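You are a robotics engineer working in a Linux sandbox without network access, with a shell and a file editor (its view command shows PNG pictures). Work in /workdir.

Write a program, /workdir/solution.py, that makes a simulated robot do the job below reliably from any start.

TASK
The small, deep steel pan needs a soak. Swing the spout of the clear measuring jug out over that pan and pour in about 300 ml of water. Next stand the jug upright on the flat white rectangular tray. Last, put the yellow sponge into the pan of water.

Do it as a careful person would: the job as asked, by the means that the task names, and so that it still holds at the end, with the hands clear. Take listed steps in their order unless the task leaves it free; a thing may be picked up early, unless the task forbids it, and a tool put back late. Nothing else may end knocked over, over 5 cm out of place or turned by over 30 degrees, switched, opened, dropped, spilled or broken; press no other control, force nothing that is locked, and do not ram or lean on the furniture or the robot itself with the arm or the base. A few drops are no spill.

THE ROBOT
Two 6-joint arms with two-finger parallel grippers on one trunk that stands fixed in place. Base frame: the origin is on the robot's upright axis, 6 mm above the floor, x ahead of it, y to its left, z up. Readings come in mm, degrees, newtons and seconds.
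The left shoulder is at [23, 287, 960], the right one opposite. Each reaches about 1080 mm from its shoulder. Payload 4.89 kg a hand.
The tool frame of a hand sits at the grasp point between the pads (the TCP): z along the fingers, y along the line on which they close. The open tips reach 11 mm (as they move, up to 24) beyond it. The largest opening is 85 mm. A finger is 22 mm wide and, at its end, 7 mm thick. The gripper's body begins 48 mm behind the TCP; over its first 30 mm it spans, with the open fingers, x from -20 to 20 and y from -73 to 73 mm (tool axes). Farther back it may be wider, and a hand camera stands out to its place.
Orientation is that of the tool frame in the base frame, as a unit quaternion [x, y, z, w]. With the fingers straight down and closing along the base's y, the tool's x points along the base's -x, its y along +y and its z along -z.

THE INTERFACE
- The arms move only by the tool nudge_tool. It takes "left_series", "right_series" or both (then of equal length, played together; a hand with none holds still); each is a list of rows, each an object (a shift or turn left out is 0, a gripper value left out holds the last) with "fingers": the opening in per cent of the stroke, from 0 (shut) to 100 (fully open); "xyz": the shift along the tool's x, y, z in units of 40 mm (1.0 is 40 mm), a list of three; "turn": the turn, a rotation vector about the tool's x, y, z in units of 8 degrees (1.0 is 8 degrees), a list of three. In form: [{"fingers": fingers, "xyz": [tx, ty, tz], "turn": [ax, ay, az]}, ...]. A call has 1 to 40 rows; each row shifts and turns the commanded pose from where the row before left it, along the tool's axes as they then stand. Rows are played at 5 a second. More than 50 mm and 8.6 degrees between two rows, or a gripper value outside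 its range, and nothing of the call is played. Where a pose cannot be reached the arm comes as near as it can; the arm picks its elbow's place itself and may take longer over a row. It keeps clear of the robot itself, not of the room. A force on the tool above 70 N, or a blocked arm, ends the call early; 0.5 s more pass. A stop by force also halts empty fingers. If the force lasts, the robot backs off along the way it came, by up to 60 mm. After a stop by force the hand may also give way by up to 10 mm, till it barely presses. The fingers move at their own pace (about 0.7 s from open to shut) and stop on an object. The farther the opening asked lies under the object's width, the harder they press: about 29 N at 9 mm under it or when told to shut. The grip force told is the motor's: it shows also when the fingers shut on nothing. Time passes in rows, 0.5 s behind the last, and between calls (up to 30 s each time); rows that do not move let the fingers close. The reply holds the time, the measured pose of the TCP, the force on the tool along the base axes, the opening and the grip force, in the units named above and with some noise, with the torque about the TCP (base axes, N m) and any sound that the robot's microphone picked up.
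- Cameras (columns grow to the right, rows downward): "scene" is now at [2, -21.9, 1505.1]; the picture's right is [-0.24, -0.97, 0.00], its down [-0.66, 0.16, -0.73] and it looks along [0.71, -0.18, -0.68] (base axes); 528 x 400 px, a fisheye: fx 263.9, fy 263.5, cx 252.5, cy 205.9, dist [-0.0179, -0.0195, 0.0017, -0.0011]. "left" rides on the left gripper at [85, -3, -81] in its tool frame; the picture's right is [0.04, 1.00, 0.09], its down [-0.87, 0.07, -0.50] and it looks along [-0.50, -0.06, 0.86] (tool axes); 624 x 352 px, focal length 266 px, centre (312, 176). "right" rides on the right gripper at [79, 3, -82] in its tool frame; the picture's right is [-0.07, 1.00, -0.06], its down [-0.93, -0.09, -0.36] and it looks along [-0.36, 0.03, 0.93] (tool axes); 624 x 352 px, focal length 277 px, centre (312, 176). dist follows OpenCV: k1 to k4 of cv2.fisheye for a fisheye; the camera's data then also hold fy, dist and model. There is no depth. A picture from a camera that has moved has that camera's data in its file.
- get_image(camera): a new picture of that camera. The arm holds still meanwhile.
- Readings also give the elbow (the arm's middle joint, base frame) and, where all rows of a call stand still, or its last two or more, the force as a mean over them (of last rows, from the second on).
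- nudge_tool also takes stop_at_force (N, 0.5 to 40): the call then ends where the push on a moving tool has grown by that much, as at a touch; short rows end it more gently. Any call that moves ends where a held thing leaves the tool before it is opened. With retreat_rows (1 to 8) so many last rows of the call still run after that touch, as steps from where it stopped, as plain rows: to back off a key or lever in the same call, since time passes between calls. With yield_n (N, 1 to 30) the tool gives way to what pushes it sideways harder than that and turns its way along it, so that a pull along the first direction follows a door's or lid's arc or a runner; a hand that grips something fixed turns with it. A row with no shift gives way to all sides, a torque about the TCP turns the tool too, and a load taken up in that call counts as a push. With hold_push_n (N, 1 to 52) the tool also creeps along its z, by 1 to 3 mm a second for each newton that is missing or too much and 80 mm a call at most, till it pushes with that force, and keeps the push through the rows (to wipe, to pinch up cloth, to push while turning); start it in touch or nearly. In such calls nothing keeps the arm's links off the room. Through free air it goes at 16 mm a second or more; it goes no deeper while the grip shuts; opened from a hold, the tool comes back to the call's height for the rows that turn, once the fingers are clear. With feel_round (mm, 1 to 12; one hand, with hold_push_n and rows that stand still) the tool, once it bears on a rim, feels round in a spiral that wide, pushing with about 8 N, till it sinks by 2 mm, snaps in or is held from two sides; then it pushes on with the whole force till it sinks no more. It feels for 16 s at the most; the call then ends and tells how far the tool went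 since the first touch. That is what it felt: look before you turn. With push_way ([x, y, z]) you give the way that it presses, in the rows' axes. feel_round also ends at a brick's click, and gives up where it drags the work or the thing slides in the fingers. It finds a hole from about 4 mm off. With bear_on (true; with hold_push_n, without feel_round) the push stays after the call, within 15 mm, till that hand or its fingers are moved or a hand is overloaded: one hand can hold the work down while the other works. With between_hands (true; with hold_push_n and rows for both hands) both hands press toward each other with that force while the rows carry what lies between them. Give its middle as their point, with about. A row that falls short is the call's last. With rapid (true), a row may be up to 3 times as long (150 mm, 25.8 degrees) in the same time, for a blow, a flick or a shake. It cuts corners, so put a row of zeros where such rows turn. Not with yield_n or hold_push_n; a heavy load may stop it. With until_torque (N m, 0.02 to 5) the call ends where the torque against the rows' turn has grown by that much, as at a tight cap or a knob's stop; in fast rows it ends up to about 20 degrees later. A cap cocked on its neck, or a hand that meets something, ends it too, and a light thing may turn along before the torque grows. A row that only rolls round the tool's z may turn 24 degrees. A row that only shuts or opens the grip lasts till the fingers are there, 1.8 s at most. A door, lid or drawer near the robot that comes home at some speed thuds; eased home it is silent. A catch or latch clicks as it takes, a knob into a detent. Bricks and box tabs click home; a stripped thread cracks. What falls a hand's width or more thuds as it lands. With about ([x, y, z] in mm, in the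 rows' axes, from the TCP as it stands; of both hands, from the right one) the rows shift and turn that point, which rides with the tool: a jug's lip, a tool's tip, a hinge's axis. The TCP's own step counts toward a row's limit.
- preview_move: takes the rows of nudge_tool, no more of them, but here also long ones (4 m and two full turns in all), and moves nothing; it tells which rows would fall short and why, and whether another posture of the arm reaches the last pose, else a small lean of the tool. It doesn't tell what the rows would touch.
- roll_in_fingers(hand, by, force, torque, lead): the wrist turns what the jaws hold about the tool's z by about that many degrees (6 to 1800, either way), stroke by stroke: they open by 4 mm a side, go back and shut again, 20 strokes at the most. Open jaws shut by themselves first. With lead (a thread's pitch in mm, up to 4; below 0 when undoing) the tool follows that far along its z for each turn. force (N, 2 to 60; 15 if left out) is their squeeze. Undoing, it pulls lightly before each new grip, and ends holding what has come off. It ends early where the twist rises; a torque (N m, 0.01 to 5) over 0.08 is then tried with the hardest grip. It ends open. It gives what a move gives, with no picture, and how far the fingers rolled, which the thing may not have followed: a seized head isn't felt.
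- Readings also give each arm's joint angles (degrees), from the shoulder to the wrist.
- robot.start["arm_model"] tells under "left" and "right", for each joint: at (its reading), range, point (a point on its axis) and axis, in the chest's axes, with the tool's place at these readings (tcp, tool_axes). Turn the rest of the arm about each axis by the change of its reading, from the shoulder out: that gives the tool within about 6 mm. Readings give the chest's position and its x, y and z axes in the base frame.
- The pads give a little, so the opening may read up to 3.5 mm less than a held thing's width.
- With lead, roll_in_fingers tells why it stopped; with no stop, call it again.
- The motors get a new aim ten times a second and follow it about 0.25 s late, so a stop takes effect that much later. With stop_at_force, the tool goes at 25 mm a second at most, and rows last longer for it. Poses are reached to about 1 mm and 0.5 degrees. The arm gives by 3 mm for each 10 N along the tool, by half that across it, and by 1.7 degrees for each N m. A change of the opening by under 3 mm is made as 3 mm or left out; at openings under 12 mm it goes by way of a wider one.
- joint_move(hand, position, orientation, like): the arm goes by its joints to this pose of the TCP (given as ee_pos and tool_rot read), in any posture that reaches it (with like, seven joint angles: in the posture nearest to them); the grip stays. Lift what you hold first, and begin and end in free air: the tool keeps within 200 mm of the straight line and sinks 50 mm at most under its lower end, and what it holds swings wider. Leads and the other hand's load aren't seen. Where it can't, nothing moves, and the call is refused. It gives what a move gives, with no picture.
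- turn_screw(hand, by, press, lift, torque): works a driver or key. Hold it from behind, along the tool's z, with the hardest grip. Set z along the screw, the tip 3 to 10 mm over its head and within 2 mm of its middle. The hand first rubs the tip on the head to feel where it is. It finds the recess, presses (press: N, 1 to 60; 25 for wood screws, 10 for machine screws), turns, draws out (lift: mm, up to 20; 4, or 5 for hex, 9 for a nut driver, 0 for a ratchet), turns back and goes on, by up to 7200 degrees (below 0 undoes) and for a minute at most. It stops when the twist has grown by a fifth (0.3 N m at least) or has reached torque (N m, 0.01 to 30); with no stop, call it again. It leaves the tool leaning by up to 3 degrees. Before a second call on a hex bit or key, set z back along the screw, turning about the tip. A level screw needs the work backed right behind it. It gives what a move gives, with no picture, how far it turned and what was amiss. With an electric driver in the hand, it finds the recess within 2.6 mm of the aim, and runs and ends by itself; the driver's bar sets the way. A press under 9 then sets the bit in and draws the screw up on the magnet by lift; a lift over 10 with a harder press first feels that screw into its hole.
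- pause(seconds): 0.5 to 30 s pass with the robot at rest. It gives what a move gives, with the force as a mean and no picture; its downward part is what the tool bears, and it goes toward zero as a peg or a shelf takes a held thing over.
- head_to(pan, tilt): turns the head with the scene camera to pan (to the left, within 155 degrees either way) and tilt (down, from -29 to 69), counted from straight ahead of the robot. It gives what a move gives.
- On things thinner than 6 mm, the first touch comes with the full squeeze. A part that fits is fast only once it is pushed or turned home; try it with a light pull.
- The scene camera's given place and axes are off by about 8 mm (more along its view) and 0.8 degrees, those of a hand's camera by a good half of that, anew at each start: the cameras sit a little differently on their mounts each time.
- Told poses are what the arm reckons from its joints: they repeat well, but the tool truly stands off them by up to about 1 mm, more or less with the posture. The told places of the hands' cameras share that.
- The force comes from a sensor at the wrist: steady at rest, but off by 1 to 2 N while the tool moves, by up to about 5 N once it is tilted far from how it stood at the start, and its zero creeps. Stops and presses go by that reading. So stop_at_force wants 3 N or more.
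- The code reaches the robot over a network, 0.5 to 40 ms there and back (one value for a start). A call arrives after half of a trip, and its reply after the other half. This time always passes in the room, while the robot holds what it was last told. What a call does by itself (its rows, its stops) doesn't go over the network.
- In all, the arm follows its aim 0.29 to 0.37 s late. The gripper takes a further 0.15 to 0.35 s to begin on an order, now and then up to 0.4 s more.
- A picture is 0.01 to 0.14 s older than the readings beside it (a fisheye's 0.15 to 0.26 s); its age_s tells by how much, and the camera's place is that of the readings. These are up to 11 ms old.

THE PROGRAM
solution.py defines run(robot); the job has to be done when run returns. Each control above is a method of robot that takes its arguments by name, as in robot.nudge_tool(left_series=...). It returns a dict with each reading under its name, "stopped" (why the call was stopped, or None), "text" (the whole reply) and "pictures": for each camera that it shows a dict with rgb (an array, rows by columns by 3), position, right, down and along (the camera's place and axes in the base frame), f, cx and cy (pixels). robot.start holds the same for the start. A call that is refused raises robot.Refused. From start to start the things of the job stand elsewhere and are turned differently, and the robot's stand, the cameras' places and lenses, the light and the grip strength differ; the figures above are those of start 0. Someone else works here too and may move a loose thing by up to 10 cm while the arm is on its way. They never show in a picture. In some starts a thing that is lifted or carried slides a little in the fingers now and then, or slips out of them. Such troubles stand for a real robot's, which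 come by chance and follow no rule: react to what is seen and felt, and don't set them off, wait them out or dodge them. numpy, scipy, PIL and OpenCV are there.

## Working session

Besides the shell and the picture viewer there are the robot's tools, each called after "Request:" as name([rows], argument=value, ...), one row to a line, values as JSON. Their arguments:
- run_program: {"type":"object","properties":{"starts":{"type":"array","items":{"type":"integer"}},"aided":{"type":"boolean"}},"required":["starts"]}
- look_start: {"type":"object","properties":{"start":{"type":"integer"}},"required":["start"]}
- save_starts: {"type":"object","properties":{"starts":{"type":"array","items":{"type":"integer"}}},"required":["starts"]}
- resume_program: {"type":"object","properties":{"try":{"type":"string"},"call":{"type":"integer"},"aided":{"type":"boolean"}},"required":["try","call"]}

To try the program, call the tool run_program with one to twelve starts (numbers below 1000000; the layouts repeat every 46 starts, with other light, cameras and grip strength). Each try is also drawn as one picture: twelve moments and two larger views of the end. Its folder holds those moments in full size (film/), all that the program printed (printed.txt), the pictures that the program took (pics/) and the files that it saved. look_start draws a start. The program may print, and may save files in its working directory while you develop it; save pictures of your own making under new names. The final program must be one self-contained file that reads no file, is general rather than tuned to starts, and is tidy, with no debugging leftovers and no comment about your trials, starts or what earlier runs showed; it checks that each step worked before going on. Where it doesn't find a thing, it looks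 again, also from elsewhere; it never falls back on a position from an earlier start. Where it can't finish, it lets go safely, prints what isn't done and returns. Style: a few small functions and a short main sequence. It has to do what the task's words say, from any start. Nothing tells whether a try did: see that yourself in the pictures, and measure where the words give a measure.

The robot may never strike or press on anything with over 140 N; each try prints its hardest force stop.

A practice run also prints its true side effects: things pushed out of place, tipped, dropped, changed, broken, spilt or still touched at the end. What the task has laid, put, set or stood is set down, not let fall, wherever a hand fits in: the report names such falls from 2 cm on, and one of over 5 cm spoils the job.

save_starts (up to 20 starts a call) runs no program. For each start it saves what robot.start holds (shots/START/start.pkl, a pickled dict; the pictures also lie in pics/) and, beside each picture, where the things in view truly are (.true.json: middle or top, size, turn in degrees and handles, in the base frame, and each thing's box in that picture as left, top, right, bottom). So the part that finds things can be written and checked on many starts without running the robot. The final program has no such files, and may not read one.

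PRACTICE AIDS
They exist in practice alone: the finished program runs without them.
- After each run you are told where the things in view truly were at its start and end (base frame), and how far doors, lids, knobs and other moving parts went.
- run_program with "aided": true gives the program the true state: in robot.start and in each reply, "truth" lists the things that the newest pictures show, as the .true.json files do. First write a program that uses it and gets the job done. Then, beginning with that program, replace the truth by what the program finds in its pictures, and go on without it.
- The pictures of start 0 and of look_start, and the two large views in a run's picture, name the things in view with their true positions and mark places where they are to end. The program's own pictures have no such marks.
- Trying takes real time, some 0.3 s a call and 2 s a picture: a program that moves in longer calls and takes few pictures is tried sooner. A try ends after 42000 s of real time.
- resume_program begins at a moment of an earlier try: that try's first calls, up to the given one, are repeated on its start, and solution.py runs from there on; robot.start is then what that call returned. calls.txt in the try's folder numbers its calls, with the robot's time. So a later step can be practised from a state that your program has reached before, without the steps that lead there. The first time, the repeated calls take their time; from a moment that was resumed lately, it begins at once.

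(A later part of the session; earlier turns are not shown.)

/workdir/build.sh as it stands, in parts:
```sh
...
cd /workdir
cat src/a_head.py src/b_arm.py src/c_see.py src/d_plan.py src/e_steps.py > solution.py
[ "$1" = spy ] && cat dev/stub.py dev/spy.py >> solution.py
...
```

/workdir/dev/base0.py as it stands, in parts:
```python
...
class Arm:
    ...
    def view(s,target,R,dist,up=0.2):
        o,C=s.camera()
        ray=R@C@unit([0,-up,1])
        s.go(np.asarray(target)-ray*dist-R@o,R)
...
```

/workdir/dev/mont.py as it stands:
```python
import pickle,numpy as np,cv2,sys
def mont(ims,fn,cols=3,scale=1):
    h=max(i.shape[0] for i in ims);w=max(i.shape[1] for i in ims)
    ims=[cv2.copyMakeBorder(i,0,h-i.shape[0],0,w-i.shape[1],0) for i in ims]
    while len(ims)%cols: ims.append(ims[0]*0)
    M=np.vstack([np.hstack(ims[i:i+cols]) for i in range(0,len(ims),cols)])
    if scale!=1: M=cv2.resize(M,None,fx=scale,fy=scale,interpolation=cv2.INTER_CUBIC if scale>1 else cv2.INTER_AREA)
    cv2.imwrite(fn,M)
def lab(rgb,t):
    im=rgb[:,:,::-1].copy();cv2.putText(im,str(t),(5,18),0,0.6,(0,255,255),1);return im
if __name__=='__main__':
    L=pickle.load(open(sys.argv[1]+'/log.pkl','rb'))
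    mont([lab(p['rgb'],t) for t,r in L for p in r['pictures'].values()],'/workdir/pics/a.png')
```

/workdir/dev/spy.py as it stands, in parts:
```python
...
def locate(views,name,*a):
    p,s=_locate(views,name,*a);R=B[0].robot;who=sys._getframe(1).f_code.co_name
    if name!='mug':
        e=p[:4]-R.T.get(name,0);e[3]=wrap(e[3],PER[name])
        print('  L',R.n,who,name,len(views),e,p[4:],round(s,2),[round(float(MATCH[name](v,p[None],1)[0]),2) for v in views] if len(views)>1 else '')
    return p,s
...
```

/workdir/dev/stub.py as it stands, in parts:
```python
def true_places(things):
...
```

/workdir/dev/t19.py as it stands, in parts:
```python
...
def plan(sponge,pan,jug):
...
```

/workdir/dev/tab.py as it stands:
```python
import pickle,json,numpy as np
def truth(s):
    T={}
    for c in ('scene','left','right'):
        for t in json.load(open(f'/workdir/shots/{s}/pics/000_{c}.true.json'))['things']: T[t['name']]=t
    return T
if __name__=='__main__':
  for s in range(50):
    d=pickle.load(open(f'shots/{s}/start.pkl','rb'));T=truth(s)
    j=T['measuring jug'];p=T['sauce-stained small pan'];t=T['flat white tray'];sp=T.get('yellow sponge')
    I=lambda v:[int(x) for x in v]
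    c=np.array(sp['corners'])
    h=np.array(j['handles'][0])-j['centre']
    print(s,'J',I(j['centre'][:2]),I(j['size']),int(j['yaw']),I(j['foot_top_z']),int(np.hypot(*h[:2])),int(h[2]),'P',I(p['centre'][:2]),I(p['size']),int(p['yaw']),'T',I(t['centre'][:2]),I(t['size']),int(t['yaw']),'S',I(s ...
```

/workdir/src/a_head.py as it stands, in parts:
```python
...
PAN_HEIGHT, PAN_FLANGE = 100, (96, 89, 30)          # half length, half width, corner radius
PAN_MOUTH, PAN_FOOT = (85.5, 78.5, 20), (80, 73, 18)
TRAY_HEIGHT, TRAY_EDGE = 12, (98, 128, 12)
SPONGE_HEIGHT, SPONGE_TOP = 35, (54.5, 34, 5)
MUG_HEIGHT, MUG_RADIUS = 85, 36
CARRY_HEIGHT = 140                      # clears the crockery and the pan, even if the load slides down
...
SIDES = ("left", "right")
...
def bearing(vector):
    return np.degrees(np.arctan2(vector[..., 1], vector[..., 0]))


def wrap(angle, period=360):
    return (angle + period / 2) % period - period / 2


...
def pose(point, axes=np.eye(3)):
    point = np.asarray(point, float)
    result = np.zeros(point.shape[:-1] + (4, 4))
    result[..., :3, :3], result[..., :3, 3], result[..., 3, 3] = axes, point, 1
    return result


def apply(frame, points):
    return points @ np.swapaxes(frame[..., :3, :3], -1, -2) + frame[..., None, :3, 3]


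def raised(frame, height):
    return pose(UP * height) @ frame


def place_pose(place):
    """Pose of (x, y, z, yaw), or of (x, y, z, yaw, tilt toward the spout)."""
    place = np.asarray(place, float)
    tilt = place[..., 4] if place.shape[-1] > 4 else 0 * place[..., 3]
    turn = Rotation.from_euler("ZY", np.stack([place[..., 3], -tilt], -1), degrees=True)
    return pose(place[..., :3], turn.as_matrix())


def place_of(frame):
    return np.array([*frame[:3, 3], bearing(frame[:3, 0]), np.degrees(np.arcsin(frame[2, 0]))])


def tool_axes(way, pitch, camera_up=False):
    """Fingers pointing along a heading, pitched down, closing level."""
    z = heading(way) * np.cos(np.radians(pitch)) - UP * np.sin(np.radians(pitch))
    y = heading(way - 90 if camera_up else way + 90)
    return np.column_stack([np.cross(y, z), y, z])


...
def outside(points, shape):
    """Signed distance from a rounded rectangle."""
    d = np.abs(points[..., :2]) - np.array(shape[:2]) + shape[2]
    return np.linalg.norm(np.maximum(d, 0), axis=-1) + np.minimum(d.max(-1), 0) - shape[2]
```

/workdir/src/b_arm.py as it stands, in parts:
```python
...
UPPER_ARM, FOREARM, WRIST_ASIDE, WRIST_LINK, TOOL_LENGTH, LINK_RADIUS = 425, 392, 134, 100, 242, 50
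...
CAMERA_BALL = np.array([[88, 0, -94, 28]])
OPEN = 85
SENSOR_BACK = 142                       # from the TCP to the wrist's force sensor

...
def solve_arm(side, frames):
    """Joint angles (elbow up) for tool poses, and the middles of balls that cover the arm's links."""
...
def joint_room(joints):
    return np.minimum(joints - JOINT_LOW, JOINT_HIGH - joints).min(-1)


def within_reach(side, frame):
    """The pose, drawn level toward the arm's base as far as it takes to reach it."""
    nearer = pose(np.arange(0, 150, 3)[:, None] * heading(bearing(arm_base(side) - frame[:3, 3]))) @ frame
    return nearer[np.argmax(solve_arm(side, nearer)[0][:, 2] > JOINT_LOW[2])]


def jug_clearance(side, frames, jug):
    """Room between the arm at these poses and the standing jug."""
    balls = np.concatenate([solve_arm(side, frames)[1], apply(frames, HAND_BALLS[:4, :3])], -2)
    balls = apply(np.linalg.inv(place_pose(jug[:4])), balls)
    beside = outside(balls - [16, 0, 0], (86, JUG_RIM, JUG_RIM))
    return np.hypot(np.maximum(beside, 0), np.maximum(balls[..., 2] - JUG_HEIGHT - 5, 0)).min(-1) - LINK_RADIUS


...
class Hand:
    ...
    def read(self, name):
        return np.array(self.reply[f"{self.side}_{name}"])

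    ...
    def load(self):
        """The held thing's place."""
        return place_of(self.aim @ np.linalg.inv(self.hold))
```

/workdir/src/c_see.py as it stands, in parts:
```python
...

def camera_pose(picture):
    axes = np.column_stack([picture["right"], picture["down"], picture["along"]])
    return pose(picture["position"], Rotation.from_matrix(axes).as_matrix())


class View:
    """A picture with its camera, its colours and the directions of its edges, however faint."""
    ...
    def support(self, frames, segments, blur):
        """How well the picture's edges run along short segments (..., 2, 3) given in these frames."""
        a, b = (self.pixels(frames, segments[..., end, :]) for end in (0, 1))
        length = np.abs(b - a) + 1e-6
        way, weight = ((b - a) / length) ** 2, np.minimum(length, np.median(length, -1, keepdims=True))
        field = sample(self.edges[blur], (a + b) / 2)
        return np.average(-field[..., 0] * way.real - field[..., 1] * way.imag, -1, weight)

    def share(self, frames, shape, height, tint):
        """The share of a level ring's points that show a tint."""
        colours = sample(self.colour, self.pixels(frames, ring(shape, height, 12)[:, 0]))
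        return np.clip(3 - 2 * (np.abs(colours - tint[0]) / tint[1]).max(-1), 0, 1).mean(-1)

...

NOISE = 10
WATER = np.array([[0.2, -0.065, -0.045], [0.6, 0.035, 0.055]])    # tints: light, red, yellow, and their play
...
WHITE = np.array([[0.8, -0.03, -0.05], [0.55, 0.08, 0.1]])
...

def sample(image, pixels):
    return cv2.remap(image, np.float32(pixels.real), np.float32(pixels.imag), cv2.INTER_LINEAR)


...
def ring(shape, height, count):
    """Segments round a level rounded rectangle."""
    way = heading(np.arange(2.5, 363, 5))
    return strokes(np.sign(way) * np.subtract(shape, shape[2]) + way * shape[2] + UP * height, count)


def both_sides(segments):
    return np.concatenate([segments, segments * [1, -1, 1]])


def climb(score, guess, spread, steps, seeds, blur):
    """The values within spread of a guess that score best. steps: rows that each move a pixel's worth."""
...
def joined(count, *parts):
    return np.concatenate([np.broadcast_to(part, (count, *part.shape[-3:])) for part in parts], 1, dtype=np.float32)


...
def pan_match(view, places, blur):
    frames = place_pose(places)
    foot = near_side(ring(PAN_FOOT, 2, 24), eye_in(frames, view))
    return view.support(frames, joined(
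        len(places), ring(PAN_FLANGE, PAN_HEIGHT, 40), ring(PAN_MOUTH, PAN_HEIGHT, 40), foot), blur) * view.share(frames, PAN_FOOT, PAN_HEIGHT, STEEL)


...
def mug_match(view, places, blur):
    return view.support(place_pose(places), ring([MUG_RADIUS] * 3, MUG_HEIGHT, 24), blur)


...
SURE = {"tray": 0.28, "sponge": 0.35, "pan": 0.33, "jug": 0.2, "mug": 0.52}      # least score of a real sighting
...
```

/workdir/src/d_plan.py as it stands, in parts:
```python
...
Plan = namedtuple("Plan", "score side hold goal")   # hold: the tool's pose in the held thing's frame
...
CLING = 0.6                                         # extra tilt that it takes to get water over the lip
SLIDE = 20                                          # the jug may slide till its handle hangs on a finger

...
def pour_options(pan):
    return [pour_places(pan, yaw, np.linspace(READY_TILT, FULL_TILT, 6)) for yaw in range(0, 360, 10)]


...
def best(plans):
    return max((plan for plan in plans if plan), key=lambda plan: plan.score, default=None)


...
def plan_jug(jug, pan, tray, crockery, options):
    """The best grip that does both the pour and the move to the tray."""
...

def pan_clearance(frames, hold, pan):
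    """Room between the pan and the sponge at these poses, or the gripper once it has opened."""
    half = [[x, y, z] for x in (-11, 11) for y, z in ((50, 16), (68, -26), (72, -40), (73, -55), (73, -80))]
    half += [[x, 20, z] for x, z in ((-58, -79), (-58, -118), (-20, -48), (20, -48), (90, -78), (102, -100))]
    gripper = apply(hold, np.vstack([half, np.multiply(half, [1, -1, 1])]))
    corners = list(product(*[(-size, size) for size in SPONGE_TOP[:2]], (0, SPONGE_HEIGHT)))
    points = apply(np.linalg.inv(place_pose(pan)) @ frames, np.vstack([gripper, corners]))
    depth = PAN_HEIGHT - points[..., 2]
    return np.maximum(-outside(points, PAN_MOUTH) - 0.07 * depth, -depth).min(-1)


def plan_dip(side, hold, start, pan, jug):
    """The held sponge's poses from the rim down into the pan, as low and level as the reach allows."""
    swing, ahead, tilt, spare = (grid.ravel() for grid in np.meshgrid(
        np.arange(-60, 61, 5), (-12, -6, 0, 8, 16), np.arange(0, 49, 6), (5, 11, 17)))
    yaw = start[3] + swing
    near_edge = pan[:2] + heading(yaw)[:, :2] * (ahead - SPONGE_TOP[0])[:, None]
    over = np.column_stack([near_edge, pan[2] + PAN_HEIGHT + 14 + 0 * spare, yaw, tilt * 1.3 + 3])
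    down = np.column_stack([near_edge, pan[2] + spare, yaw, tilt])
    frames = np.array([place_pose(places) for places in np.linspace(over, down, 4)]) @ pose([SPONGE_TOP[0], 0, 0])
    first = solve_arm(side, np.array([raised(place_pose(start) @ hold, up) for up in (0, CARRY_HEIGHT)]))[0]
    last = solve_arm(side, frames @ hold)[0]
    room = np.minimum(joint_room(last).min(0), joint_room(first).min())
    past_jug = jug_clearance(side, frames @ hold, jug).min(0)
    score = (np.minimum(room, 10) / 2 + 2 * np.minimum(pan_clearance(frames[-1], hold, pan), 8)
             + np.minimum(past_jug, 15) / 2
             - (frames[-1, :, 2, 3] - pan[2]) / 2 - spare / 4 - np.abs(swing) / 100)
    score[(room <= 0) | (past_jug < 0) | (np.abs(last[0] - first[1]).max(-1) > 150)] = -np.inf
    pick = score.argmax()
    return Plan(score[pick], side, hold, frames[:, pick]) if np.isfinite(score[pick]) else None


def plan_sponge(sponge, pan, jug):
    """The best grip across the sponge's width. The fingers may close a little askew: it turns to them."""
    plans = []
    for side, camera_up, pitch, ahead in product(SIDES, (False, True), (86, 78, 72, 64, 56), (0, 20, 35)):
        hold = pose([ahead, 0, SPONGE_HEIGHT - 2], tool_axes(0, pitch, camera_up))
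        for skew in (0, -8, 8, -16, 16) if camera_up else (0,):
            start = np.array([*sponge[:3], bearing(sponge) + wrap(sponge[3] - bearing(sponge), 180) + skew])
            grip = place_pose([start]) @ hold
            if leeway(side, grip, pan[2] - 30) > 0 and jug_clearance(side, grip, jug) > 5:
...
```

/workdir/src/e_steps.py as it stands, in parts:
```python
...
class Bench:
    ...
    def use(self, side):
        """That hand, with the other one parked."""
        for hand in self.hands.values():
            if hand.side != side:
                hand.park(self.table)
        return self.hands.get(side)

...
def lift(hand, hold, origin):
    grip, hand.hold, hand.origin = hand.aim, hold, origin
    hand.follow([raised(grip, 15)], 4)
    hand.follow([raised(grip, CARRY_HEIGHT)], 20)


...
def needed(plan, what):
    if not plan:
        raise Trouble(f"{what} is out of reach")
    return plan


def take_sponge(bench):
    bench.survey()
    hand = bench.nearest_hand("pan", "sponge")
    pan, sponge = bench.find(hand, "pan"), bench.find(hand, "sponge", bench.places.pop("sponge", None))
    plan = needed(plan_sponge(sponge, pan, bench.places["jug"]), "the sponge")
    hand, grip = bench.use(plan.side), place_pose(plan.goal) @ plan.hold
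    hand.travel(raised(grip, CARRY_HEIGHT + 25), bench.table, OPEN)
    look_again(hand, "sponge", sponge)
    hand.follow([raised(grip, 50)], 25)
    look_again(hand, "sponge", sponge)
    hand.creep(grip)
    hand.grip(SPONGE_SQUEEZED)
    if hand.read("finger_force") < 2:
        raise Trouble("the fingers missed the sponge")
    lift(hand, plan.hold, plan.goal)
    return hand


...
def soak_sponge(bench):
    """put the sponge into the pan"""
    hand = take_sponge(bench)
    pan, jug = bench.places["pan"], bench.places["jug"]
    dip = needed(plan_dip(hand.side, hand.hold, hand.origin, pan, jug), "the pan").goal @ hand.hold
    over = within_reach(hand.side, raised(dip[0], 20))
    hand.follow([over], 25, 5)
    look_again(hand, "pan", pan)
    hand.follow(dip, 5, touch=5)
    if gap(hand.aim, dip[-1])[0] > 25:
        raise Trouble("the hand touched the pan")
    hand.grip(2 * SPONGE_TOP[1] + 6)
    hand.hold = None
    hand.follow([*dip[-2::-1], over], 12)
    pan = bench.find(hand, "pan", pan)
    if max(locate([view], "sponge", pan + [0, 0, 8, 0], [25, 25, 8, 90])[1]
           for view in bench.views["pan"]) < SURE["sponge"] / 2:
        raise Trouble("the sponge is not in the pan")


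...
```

```bash
cd /workdir; ls runs; ls runs/* | tail -30; cat dev/shown.py; cat dev/clear.py
```

```text
004_start22
005_start22
006_start22
006_start5003
007_start0
007_start20
007_start22
008_start1
008_start11
008_start13
008_start14
008_start16
008_start21
008_start27
008_start3
008_start33
008_start42
008_start6
008_start9
009_start0
009_start13
009_start42
010_start42
011_start42
012_start42
013_start42
014_start42
015_start1001

runs/012_start42:
calls.txt
film
film.png
printed.txt
solution.py

runs/013_start42:
calls.txt
film
film.png
pics
printed.txt
solution.py

runs/014_start42:
calls.txt
film
film.png
printed.txt
solution.py

runs/015_start1001:
calls.txt
film
film.png
pics
printed.txt
solution.py
import sys,pickle
sys.path.insert(0,'/workdir/dev')
from mont import *
ims=[]
for a in sys.argv[3:]:
    r,ns=a.split(':');L=pickle.load(open(f'/workdir/runs/{r}/log.pkl','rb'));ns=ns.split(',')
    ims+=[lab(p['rgb'],f"{r} {x.get('n')} {t}") for t,x in L for p in x['pictures'].values() if str(x.get('n')) in ns or t in ns]
mont(ims,'/workdir/pics/a.png',int(sys.argv[1]),float(sys.argv[2]))
from fake import *
O=pickle.load(open('/tmp/rows.pkl','rb'))
B=np.vstack([HAND_BALLS,CAMERA_BALL,[0,0,-10,30]])
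def balls(side,F):
    J,L=solve_arm(side,F);m=[1,-1 if side=='left' else 1,1]
    sh=(ARM_BASE+137*heading(J[...,0]+90))*m
    L=np.concatenate([L,((sh+L[...,0,:])/2)[...,None,:]],-2)
    return np.concatenate([apply(F,B[:,:3]),L],-2),np.r_[B[:,3],70,[50]*(L.shape[-2]-1)]
PP=()
for n,rows in O.items():
    res={}
    def low(k,v,ids):
        i=np.argmin(v)
        if k not in res or v[i]<res[k][0]: res[k]=(int(v[i]),int(ids[i]))
    for c in SIDES:
        r=[x for x in rows if x[1]==c];ids=np.array([x[0] for x in r]);F=np.array([x[2][c] for x in r]);o=SIDES[c=='left'];P,R=balls(c,F)
        Q,S=balls(o,np.array([x[2][o] for x in r]))
        low('arm',(np.linalg.norm(P[:,:,None]-Q[:,None],axis=-1)-R[:,None]-S).min((1,2)),ids)
        for k,p in enumerate(PP[1:]):
            Q,S=balls(o,tool_pose(o,np.array(p,float)));low(k,(np.linalg.norm(P[:,:,None]-Q,axis=-1)-R[:,None]-S).min((1,2)),ids)
        low('head',(np.linalg.norm(P-[0,0,1505],axis=-1)-R).min(1),ids)
        low('joint',joint_room(solve_arm(c,F)[0]),ids)
        J=np.array([x[4][:3] for x in r]);d=P-J[:,None];free=np.array([x[3]!='jug' for x in r])
        cl=np.hypot(np.maximum(np.linalg.norm(d[...,:2],axis=-1)-65,0),np.maximum(d[...,2]-150,0))-R
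        low('jug',np.where(free,cl[:,[0,1,6,*range(8,len(R))]].min(1),999),ids)
        pan=r[0][5];low('wall',(np.linalg.norm(pan[:2])+120-np.linalg.norm(P[...,:2],axis=-1)-R).min(1),ids)
        low('links',(P[:,8:,2]-R[8:]).min(1)-pan[2],ids);low('top',-(P[...,2]+R).max(1),ids)
        low('jump',-np.abs(np.diff(solve_arm(c,F)[0],axis=0)).max(1),ids)
    print(n,' '.join(f'{k}:{v[0]}@{v[1]}' for k,v in res.items()))
```

```bash
cd /workdir; cat runs/009_start42/printed.txt | cut -c1-220
```

```text
  L 4 survey tray 1 [ 3.3 -1.4 -6.   0.6] [] 0.73 
  L 4 survey sponge 1 [10.8  3.5 -6.  -1.5] [] 0.84 
  L 4 survey pan 1 [21.1 -3.1 -6.   0.4] [] 0.61 
  L 4 survey jug 1 [12.3 -3.6 -6.  -0.3] [63.7] 0.31 
  L 6 find pan 1 [-0.4 -1.7  3.1 -0.1] [] 0.78 
  L 8 find pan 2 [-0.8 -1.7  3.6 -0.1] [] 0.79 [0.8, 0.78]
  L 10 find tray 1 [-0.6 -2.7  7.5  0.1] [] 0.73 
  L 12 find tray 2 [-0.9 -1.9  6.7 -0.1] [] 0.75 [0.78, 0.72]
  L 14 find jug 1 [-0.8 -1.2  2.9 -0.3] [66.9] 0.49 
  L 16 find jug 2 [-0.4 -1.3  3.5  0.1] [66.4] 0.47 [0.45, 0.48]
  T 16 32.1 needed ('right', np.float64(14.7), array([96. , 10.2, 95.9]), array([ 0. , -7.9, -6.2]), 'dn', array([ 552.3, -223.6, 1029.5,  180. ,    0. ]))
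  L 19 has_moved jug 1 [-3.3  3.8  3.5  0.9] [66.4] 0.19 
  L 19 has_moved jug 1 [-3.2  3.7  3.5  0.9] [66.4] 0.19 
  L 21 has_moved jug 1 [-0.3  2.   3.5 -4.7] [66.4] 0.21 
  L 21 has_moved jug 1 [-1.9  4.3  3.5 37.8] [66.4] 0.2 
  L 21 take_jug jug 4 [ 1.1 -0.7  0.5  0.2] [65.7] 0.3 [0.21, 0.17, 0.39, 0.43]
  T 25 63.0 grip (10.5, 26.9, 93)
  T 31 85.2 grip (27.5, 0.1, 99)
  L 35 find jug 1 [-1.6  0.3 -0.4  1.1] [67.2] 0.52 
  L 37 find jug 2 [-1.9  0.2  0.1  0.8] [66.4] 0.49 [0.46, 0.52]
  T 37 96.8 needed ('right', np.float64(15.7), array([96. ,  9. , 93.7]), array([ 0. , -6.9, -7.2]), 'up', array([ 550.6, -217.5, 1026.1,  240. ,    0. ]))
  L 39 has_moved jug 1 [-0.8  1.4  0.1 -2.4] [66.4] 0.43 
  L 39 has_moved jug 1 [-0.8  1.4  0.1 -1.9] [66.4] 0.43 
  L 41 has_moved jug 1 [-0.7  0.9  0.1  1.4] [66.4] 0.37 
  L 41 has_moved jug 1 [-0.7  0.9  0.1  1.4] [66.4] 0.37 
  L 41 take_jug jug 4 [-1.9  0.9 -1.6  0.9] [68.3] 0.44 [0.38, 0.41, 0.45, 0.51]
  T 45 122.7 grip (10.5, 26.5, 88)
  T 51 142.1 grip (27.5, 0.1, 95)
  L 55 find jug 1 [-1.3 -2.1 -0.4 -0. ] [67.] 0.53 
  L 57 find jug 2 [-1.8 -2.2 -0.2  0.4] [67.2] 0.47 [0.42, 0.53]
  L 60 has_moved jug 1 [ 5.2 -2.3 -0.2 -0.1] [67.2] 0.12 
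  L 60 has_moved jug 1 [  67.9 -102.3   -0.2   -4.7] [67.2] 0.11 
  L 62 has_moved jug 1 [ 2.8 -3.6 -0.2  1.2] [67.2] 0.21 
  L 62 has_moved jug 1 [ 2.8 -3.6 -0.2  1.2] [67.2] 0.21 
  L 62 take_jug jug 4 [-1.6 -2.   2.6  0.3] [65.9] 0.31 [0.21, 0.12, 0.4, 0.51]
  T 66 183.5 grip (10.5, 26.4, 95)
  L 69 has_moved pan 1 [19.6 -4.1 -6.   0.3] [] 0.59 
  L 69 has_moved pan 1 [19.6 -3.2 -6.   0.4] [] 0.59 
  T 69 188.2 needed ('left', np.float64(15.8), array([ 96. , -10.2,  95.9]), array([ 0. ,  7.9, -6.2]), 'dn', array([ 935.1,  -99.3, 1049.7,  250. ,   25. ]))
  T 78 202.5 weigh 643.9056344746535
  L 79 has_moved pan 1 [14.1  2.  -6.   5.3] [] 0.47 
  L 79 has_moved pan 1 [10.2  3.5 -6.   7. ] [] 0.48 
  T 91 228.2 weigh 388.050638572083
  L 92 has_moved tray 1 [ 1.4 -2.  -6.   0.2] [] 0.79 
  L 92 has_moved tray 1 [ 1.1 -2.  -6.   0.2] [] 0.79 
  T 92 228.2 needed ('left', np.float64(15.7), array([ 96. , -10.2,  95.9]), array([ 0. ,  7.9, -6.2]), 'dn', array([ 598.1,   70.1, 1032.7,  240. ,    0. ]))
  L 94 has_moved tray 1 [ 0.1 -1.8 -6.   0.2] [] 0.64 
  L 94 has_moved tray 1 [ 0.6 -1.8 -6.   0. ] [] 0.64 
  T 98 246.0 grip (27.5, 0.1, 106)
  L 102 find jug 1 [-2.2 -2.8  3.6  0.7] [15.7] 0.41 
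  L 104 find jug 2 [-0.2 -4.4  1.8 -1. ] [28.2] 0.41 [0.42, 0.4]
  L 104 stand_jug tray 2 [-0.8 -2.8  6.7  0. ] [] 0.53 [0.47, 0.58]
  AMOUNT by level 318 by weight 256 from 495
  L 107 survey tray 1 [-5.7 -1.4  3.6 -0.3] [] 0.76 
  L 107 survey sponge 1 [-2.8  1.6  3.6 -1.2] [] 0.81 
  L 107 survey pan 1 [-0.2 -4.1  3.6 -0.5] [] 0.62 
  L 107 survey jug 1 [14.7 -1.  -0.4 16.4] [30.] 0.23 
  L 109 find pan 1 [-1.  -1.9  3.4 -0.2] [] 0.79 
  L 111 find pan 2 [-0.7 -1.8  3.3 -0. ] [] 0.78 [0.78, 0.79]
  L 113 find sponge 1 [-1.3 -1.1  5.3 -0.1] [] 0.92 
  L 115 find sponge 2 [-1.9 -0.8  5.1 -0.3] [] 0.91 [0.9, 0.92]
  T 115 282.1 needed ('left', np.float64(-11.8), array([20.,  0., 33.]), array([  0.7,   0. , -10. ]), 'up', array([822.1, 138.2, 891.1,   4.5]))
  L 117 has_moved sponge 1 [2.  0.4 5.1 0.1] [] 0.91 
  L 117 has_moved sponge 1 [2.  0.4 5.1 0.2] [] 0.91 
  L 119 has_moved sponge 1 [ 3.7 -0.1  5.1 -0.6] [] 0.79 
  L 119 has_moved sponge 1 [ 3.7 -0.2  5.1 -0.6] [] 0.79 
  T 121 301.6 grip (43.2, 8.1, 35)
  T 123 306.4 needed ('left', np.float64(-8.9), array([20.,  0., 33.]), array([  0.7,   0. , -10. ]), 'up', array([1013.8,   42.6,  938.3,    4.5,   36. ]))
  L 125 has_moved pan 1 [-3.   0.2  3.3  0.9] [] 0.29 
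  L 125 has_moved pan 1 [-3.   0.2  3.3  0.9] [] 0.29 
  T 127 318.1 grip (74.0, 0.1, 87)
  L 130 find pan 1 [-1.8 -1.7  3.1 -0.1] [] 0.75 
  L 132 find pan 2 [-1.7 -1.9  3.2 -0.2] [] 0.74 [0.73, 0.74]
  L 132 <genexpr> sponge 1 [ 3.3 -3.2 -0.8 -0.1] [] 0.74 
  L 132 <genexpr> sponge 1 [ 4.4 -5.  -0.8  1.8] [] 0.71 
Done.
clock 336.5 cpu 55
```

View /workdir/runs/015_start1001/film.png

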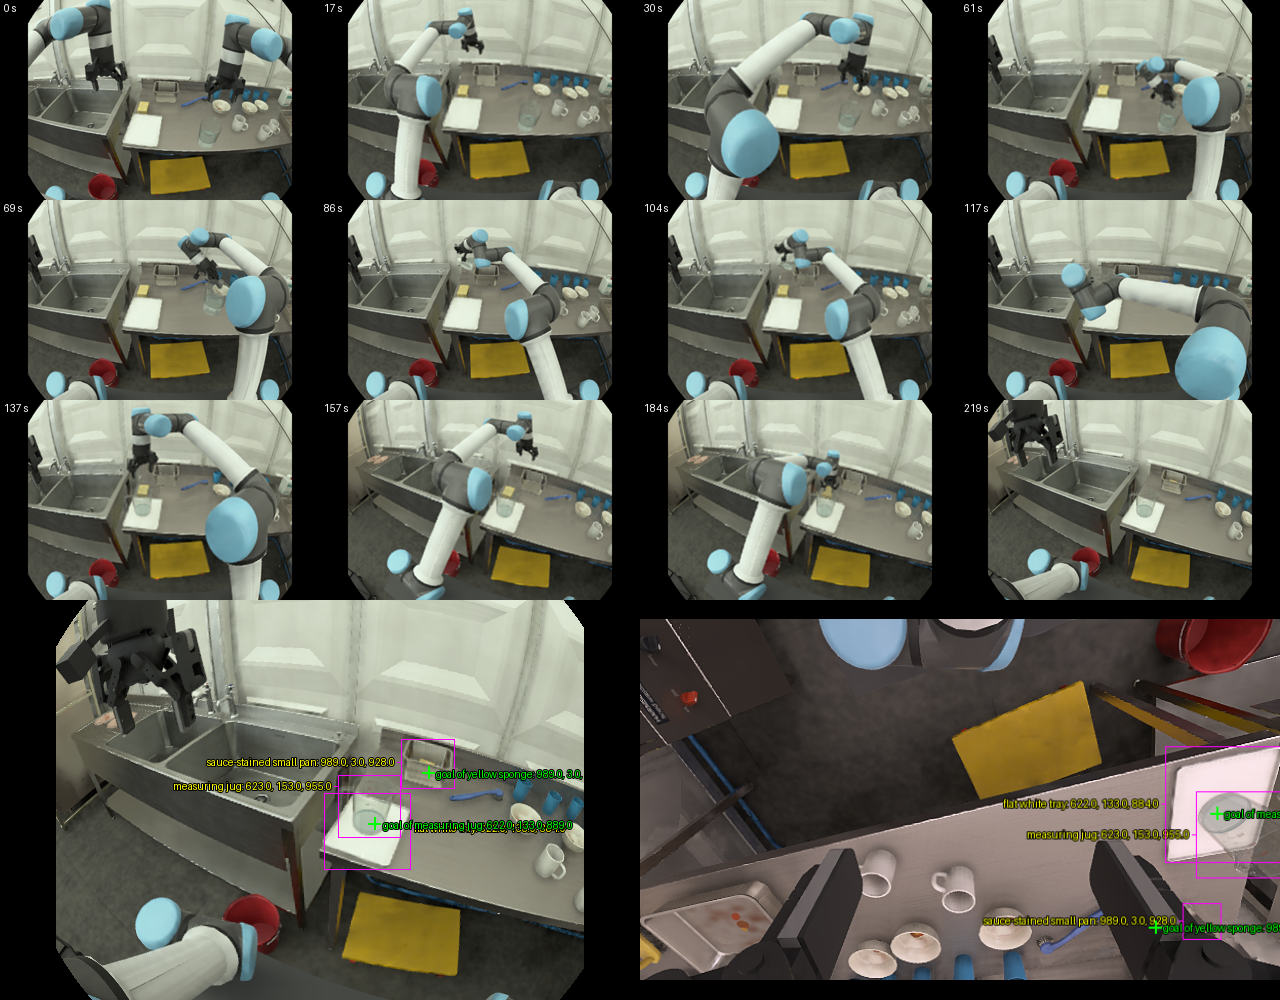

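```bash
cd /workdir/dev; cat > t20.py <<'E'
import sys,pickle,time
for f in ('a_head','b_arm','c_see','../dev/stub','d_plan','e_steps'): exec(open(f'/workdir/src/{f}.py').read())
np.set_printoptions(suppress=True,precision=0,linewidth=200)
L=pickle.load(open('/workdir/runs/009_start42/log.pkl','rb'))
X={x['n']:x for t,x in L}
T=X[16]['T'];print({k:v for k,v in T.items()})
pan,tray=T['pan']+[0,0,3,0],T['tray'];opt=pour_options(pan)
for ns in ((14,16),(35,37),(55,57)):
    jug=X[ns[1]]['T']['jug'];cr=[np.append(pan[:2],115)]
    for n in ns:
        v=View(list(X[n]['pictures'].values())[0]);taken=[jug[:4]]
        for _ in range(3):
            m,s=locate([v],'mug',taken[0],[330,330,0,0],taken);taken.append(m);print(n,m,round(s,2))
            if s>SURE['mug']: cr.append(np.append(m[:2],66))
    print('jug',jug)
    for yaw in range(0,360,10):
        p=plan_jug(np.array([*jug[:3],yaw]),pan,tray,cr,opt);print(yaw,p and (p.side[0],round(p.score)),end='; ')
    print()
E
time python3 t20.py
```

```text
{'jug': array([ 553., -222.,  886.,   82.]), 'pan': array([1009.,   44.,  886.,   65.]), 'tray': array([599.,  72., 886., -89.]), 'sponge': array([824., 139., 886.,  -3.]), 'dish brush': array([ 886., -226.,  886.,  -41.]), 'dirty crew mug': array([ 573., -460.,  886.,  158.])}
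14 [ 586. -479.  886.   82.] 0.68
14 [ 411. -470.  886.   82.] 0.42
14 [ 777. -452.  886.   82.] 0.36
16 [ 764. -450.  886.   82.] 0.38
16 [ 400. -461.  886.   82.] 0.36
16 [ 586. -482.  886.   82.] 0.47
jug [ 553. -222.  886.   82.]
0 None; 10 None; 20 None; 30 None; 40 None; 50 None; 60 None; 70 None; 80 None; 90 None; 100 None; 110 None; 120 None; 130 ('l', 14); 140 ('l', 14); 150 ('l', 15); 160 ('l', 15); 170 ('l', 15); 180 ('l', 15); 190 ('l', 15); 200 ('l', 15); 210 ('l', 16); 220 ('l', 16); 230 ('l', 16); 240 ('l', 16); 250 ('l', 3); 260 ('l', 3); 270 ('l', 3); 280 ('l', 15); 290 None; 300 None; 310 None; 320 None; 330 None; 340 None; 350 None; 
35 [ 590. -470.  886. -179.] 0.79
35 [ 460.   -9.  886. -179.] 0.41
35 [ 756. -455.  886. -179.] 0.38
37 [ 419.  -78.  886. -179.] 0.91
37 [ 590. -468.  886. -179.] 0.75
37 [ 762.   51.  886. -179.] 0.51
jug [ 552. -218.  886. -179.]
0 None; 10 None; 20 None; 30 None; 40 None; 50 None; 60 None; 70 None; 80 None; 90 None; 100 None; 110 None; 120 None; 130 ('l', 14); 140 ('l', 14); 150 ('l', 15); 160 None; 170 None; 180 None; 190 None; 200 None; 210 None; 220 None; 230 ('l', 16); 240 ('l', 16); 250 ('l', 3); 260 ('l', 3); 270 ('l', 3); 280 ('l', 15); 290 None; 300 None; 310 None; 320 None; 330 None; 340 None; 350 None; 
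55 [ 589. -469.  886. -114.] 0.79
55 [ 775.   58.  886. -114.] 0.51
55 [ 463.   -4.  886. -114.] 0.42
57 [ 411.  -74.  886. -114.] 0.9
57 [ 590. -468.  886. -114.] 0.68
57 [ 728.   59.  886. -114.] 0.49
jug [ 544. -209.  886. -114.]
0 None; 10 None; 20 None; 30 None; 40 None; 50 None; 60 None; 70 None; 80 None; 90 None; 100 None; 110 None; 120 ('l', 11); 130 ('l', 14); 140 ('l', 14); 150 ('l', 15); 160 None; 170 None; 180 None; 190 None; 200 None; 210 None; 220 None; 230 ('l', 16); 240 ('l', 16); 250 ('l', 3); 260 ('l', 3); 270 ('l', 3); 280 ('l', 15); 290 None; 300 None; 310 None; 320 None; 330 None; 340 None; 350 None; 
real	0m8.041s
user	0m8.017s
sys	0m0.095s
```

```bash
cd /workdir/dev; python3 shown.py 2 1 009_start42:14,16,35,37,55,57
```

```text
(no output)
```

View /workdir/pics/a.png

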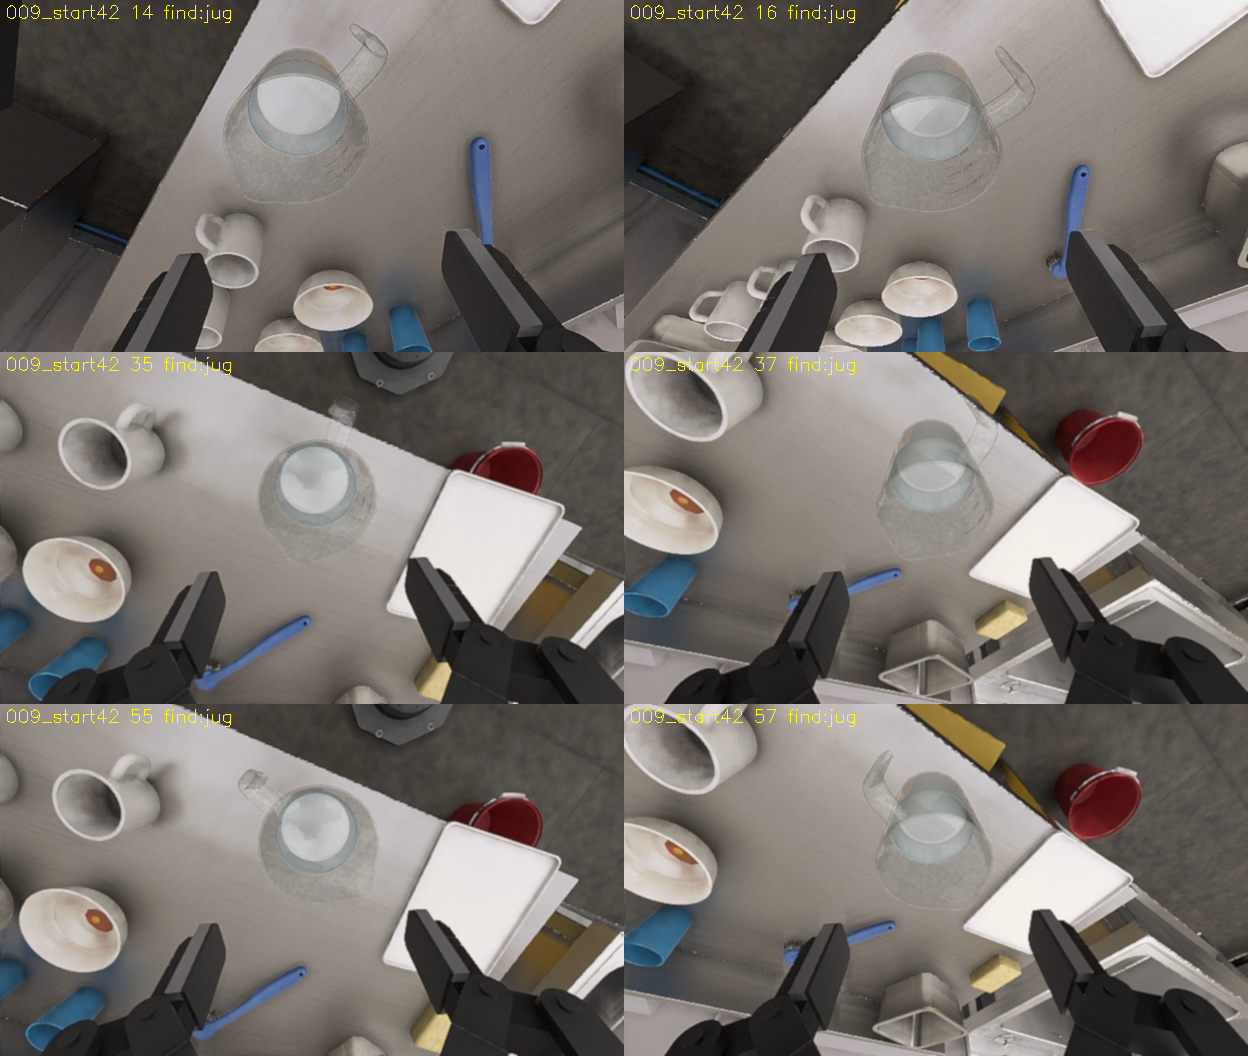

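```bash
cd /workdir; cp -r src dev/src_v1; python3 - <<'E'
import re
def sub(f,a,b):
    s=open(f).read();assert s.count(a)==1,(f,a,s.count(a));open(f,'w').write(s.replace(a,b))
f='src/d_plan.py';s=open(f).read();s=s[:s.index('def pan_clearance')]
s+='''def pan_clearance(frames, hold, pan):
    """Room between the pan and the sponge at these poses, or the gripper once it has opened."""
    frames = np.linalg.inv(place_pose(pan)) @ frames
    corners = np.array(list(product(*[(-size, size) for size in SPONGE_TOP[:2]], (0, SPONGE_HEIGHT))))
    points = np.concatenate([apply(frames @ hold, both_sides(GRIPPER_OUTLINE)), apply(frames, corners)], -2)
    depth = PAN_HEIGHT - points[..., 2]
    return np.maximum(-outside(points, PAN_MOUTH) - 0.07 * depth, -depth).min(-1)


def sponge_moves(choices, camera_up, sponge, pan):
    """The hold across the sponge's width, and the sponge's poses from the table down into the pan.

    The fingers may close a little askew: the sponge turns to them.
    """
    def placed(*columns):
        return place_pose(np.stack(np.broadcast_arrays(*columns), -1))

    pitch, ahead, skew, swing, x, y, spare, tilt, dive = choices.T
    yaw = bearing(sponge) + wrap(sponge[3] - bearing(sponge), 180)
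    hold = placed(ahead, 0, SPONGE_HEIGHT - 2, 0, -pitch) @ pose([0, 0, 0], tool_axes(0, 0, camera_up))
    start = placed(*sponge[:3], yaw) @ placed(ahead, 0, 0, skew) @ placed(-ahead, 0, 0, 0)
    moves = [start, raised(start, CARRY_HEIGHT)]
    for above in np.linspace(1, 0, 4):
        lean = tilt + above * dive
        height = (AFLOAT + (1 - above) * spare + above * (PAN_HEIGHT + 10)
                  + SPONGE_TOP[0] * np.abs(np.sin(np.radians(lean))))
        moves.append(placed(pan[0] + x, pan[1] + y, pan[2] + height, yaw + swing, lean))
    return hold, np.array(moves)


def sponge_score(side, hold, moves, pan, jug):
    """Higher the lower the sponge is let go, as long as the arm keeps its margins."""
    joints, links = solve_arm(side, moves @ hold)
    margins = np.array([joint_room(joints).min(0) - 4, 150 - np.ptp(joints, axis=0).max(-1),
                        pan_clearance(moves[3:], hold, pan).min(0) - 7,
                        jug_clearance(side, moves @ hold, jug).min(0) - 8,
                        links[..., 2].min((0, 2)) - pan[2] - LINK_RADIUS - PAN_HEIGHT])
    fall = (moves[-1] @ [0, 0, SPONGE_HEIGHT / 2, 1])[:, 2] - pan[2] - AFLOAT - SPONGE_HEIGHT / 2
    return (10 * np.minimum(margins, 0) + 0.2 * np.minimum(margins, 10)).sum(0) - fall


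def plan_sponge(sponge, pan, jug):
    """The grip and the moves that lay the sponge in the water most gently."""
    plans = []
    for side, camera_up, end in product(SIDES, (False, True), (-1, 1)):
        def score(choices, _):
            awkward = np.abs(choices[:, 1:4]) @ [0.05, 0.2, 0.01]
            return sponge_score(side, *sponge_moves(choices, camera_up, sponge, pan), pan, jug) - awkward

        choice, merit = climb(score, np.array([70.0, 19 * end, 0, 0, 0, 0, 15, 10, 15]),
                              np.array([20, 19, 12, 60, 20, 20, 15, 20, 15]),
                              np.diag([1, 2, 1, 2, 2, 2, 1, 1, 1]), 4000, 4)
        hold, moves = sponge_moves(choice[None], camera_up, sponge, pan)
        plans.append(Plan(merit, side, hold[0], moves[:, 0]))
    return best(plan for plan in plans if plan.score > -45)


'''
open(f,'w').write(s)
sub(f,'''SLIDE = 20 ''','''AFLOAT = 9                                          # from the table to the floating sponge's underside
SLIDE = 20 ''')
sub('src/b_arm.py','''OPEN = 85
''','''GRIPPER_OUTLINE = np.array(
    [[x, y, z] for x in (-11, 11) for y, z in ((50, 16), (68, -26), (72, -40), (73, -55), (73, -80))]
    + [[x, 20, z] for x, z in ((-58, -118), (-58, -98), (-58, -79), (-39, -79), (-20, -64), (-20, -48),
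                               (20, -48), (20, -64), (45, -78), (68, -78), (90, -78), (102, -100))])
OPEN = 85
''')
f='src/e_steps.py'
sub(f,'bench.use(plan.side), place_pose(plan.goal) @ plan.hold','bench.use(plan.side), plan.goal[0] @ plan.hold')
sub(f,'''    lift(hand, plan.hold, plan.goal)
    return hand
''','''    lift(hand, plan.hold, place_of(plan.goal[0]))
    return hand, plan.goal[2:] @ plan.hold
''')
sub(f,'''def take_sponge(bench):
''','''def take_sponge(bench):
    """Find the sponge and lift it. Gives the hand and its way down into the pan."""
''')
sub(f,'''    hand = take_sponge(bench)
    pan, jug = bench.places["pan"], bench.places["jug"]
    dip = needed(plan_dip(hand.side, hand.hold, hand.origin, pan, jug), "the pan").goal @ hand.hold
    over = within_reach(hand.side, raised(dip[0], 20))
''','''    hand, dip = take_sponge(bench)
    pan, over = bench.places["pan"], within_reach(hand.side, raised(dip[0], 20))
''')
f='src/c_see.py'
s=open(f).read()
i=s.index('NOISE = 10');j=s.index('def sample');consts=s[i:j];s=s[:i]+s[j:]
s=s.replace('def camera_pose',consts+'def camera_pose').replace('STEEL','GREY');open(f,'w').write(s)
sub(f,'''    return view.support(place_pose(places), ring([MUG_RADIUS] * 3, MUG_HEIGHT, 24), blur)
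''','''    frames, rim = place_pose(places), [MUG_RADIUS] * 3
    return view.support(frames, ring(rim, MUG_HEIGHT, 24), blur) * view.share(frames, rim, MUG_HEIGHT, GREY)
''')
sub(f,'''    return view.support(frames, joined(
        len(places), ring(PAN_FLANGE, PAN_HEIGHT, 40), ring(PAN_MOUTH, PAN_HEIGHT, 40), foot), blur) * view.share(frames, PAN_FOOT, PAN_HEIGHT, GREY)
''','''    outline = joined(len(places), ring(PAN_FLANGE, PAN_HEIGHT, 40), ring(PAN_MOUTH, PAN_HEIGHT, 40), foot)
    return view.support(frames, outline, blur) * view.share(frames, PAN_FOOT, PAN_HEIGHT, GREY)
''')
sub(f,'''    frames = place_pose(places)
    return view.support(frames, ring(TRAY_EDGE, TRAY_HEIGHT, 60), blur) * view.share(frames, np.subtract(TRAY_EDGE, 14), 0, WHITE)
''','''    frames, outline = place_pose(places), ring(TRAY_EDGE, TRAY_HEIGHT, 60)
    return view.support(frames, outline, blur) * view.share(frames, np.subtract(TRAY_EDGE, 14), 0, WHITE)
''')
E
cd dev; python3 t20.py | cut -c1-200
cat > t21.py <<'E'
from fake import *
for s in map(int,sys.argv[1:]):
    T=true_places(truth(s).values());jug=np.array([*T['tray'][:3],110.]);t=time.time()
    p=plan_sponge(T['sponge'],T['pan'],jug);t=time.time()-t
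    print(s,T['pan'][:2],p.side,round(p.score),'fall',round((p.goal[-1]@[0,0,17.5,1])[2]-T['pan'][2]-26.5),'tilt',round(place_of(p.goal[-1])[4]),'hold',p.hold[0,3].round(),place_of(p.hold)[4].round(),solve_arm(p.side,p.goal@p.hold)[0][[0,-1]].ravel(),round(t,1),flush=True)
E
(python3 t21.py 0 9 14 21 22 24 27 > /tmp/a.txt & python3 t21.py 33 35 41 42 44 45 23 > /tmp/b.txt; wait); cat /tmp/a.txt /tmp/b.txt
```

```text
{'jug': array([ 553., -222.,  886.,   82.]), 'pan': array([1009.,   44.,  886.,   65.]), 'tray': array([599.,  72., 886., -89.]), 'sponge': array([824., 139., 886.,  -3.]), 'dish brush': array([ 886.,
14 [ 585. -480.  886.   82.] 0.68
14 [ 777. -452.  886.   82.] 0.36
14 [ 555. -411.  886.   82.] 0.36
16 [ 586. -482.  886.   82.] 0.47
16 [ 764. -450.  886.   82.] 0.38
16 [ 549. -405.  886.   82.] 0.33
jug [ 553. -222.  886.   82.]
0 None; 10 None; 20 None; 30 None; 40 None; 50 None; 60 None; 70 None; 80 None; 90 None; 100 None; 110 None; 120 None; 130 ('l', 14); 140 ('l', 14); 150 ('l', 15); 160 ('l', 15); 170 ('l', 15); 180 ('
35 [ 590. -470.  886. -179.] 0.79
35 [ 756. -455.  886. -179.] 0.38
35 [ 777.   56.  886. -179.] 0.39
37 [ 590. -468.  886. -179.] 0.75
37 [ 762.   51.  886. -179.] 0.51
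37 [ 725. -476.  886. -179.] 0.4
jug [ 552. -218.  886. -179.]
0 None; 10 None; 20 None; 30 None; 40 None; 50 None; 60 None; 70 None; 80 None; 90 None; 100 None; 110 None; 120 None; 130 ('l', 14); 140 ('l', 14); 150 ('l', 15); 160 ('l', 15); 170 ('l', 15); 180 ('
55 [ 589. -469.  886. -114.] 0.79
55 [ 775.   58.  886. -114.] 0.51
55 [ 754. -455.  886. -114.] 0.39
57 [ 590. -468.  886. -114.] 0.68
57 [ 728.   59.  886. -114.] 0.49
57 [ 724. -479.  886. -114.] 0.41
jug [ 544. -209.  886. -114.]
0 None; 10 None; 20 None; 30 None; 40 None; 50 None; 60 None; 70 None; 80 None; 90 None; 100 None; 110 None; 120 ('l', 11); 130 ('l', 14); 140 ('l', 14); 150 ('l', 15); 160 ('l', 15); 170 ('l', 15); 1
0 [1012.  -32.] right -23 fall 26 tilt -3 hold -37.0 -24.0 [ 30.  55.  51. 127. 103.  31.  12.  71.  14. 106.  83. -18.] 8.0
9 [991.  -6.] right -20 fall 24 tilt 6 hold -22.0 22.0 [  31.   51.   56.  125.  102. -147.   19.   72.   14.  113.   99. -163.] 7.9
14 [993.  10.] right -23 fall 25 tilt 2 hold -15.0 28.0 [  32.   61.   40.  124.  106. -147.   19.   72.   15.  115.   99. -163.] 7.8
21 [969.   7.] right -14 fall 19 tilt 0 hold -19.0 24.0 [  36.   59.   41.  121.  104. -146.   20.   70.   17.  109.  100. -158.] 7.8
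22 [996.  51.] left -17 fall 22 tilt 25 hold 11.0 4.0 [   8.   43.   67.  114.   91. -163.   17.   72.   16.  115.  102. -158.] 7.6
24 [961. -33.] right -6 fall 9 tilt -10 hold -35.0 -25.0 [ 33.  62.  38. 120. 106.  37.  12.  70.  15.  99.  84. -23.] 7.8
27 [1021.  168.] left -12 fall 16 tilt 18 hold 37.0 17.0 [   8.   46.   63.  126.   95. -165.    9.   73.   14.  120.  102. -163.] 7.8
33 [1006.   45.] left -19 fall 23 tilt 7 hold -14.0 20.0 [  11.   41.   73.  134.   96. -164.   16.   71.   15.  112.   98. -163.] 7.9
35 [989.   3.] left -20 fall 24 tilt 17 hold -10.0 10.0 [  10.   41.   71.  122.   93. -165.   19.   72.   15.  112.   98. -164.] 7.7
41 [1040.  184.] left -15 fall 18 tilt 20 hold 34.0 18.0 [   7.   48.   62.  127.   95. -164.    8.   75.   14.  125.  104. -162.] 7.9
42 [1009.   44.] left -23 fall 27 tilt 0 hold -33.0 -20.0 [ 12.  37.  82. 139.  93.   7.  13.  69.  15. 104.  86. -11.] 7.7
44 [982.  60.] left -2 fall 6 tilt -4 hold -38.0 -17.0 [ 16.  35.  82. 135.  94.  12.  13.  70.  14.  97.  89.  -3.] 7.7
45 [1012.   88.] left -20 fall 24 tilt 28 hold 24.0 6.0 [   4.   44.   66.  116.   92. -165.   14.   73.   16.  122.  101. -164.] 7.7
23 [905. -86.] right 1 fall 4 tilt -4 hold -37.0 21.0 [  27.   60.   39.  117.  102. -149.   15.   51.   53.  121.   95. -163.] 7.7
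```

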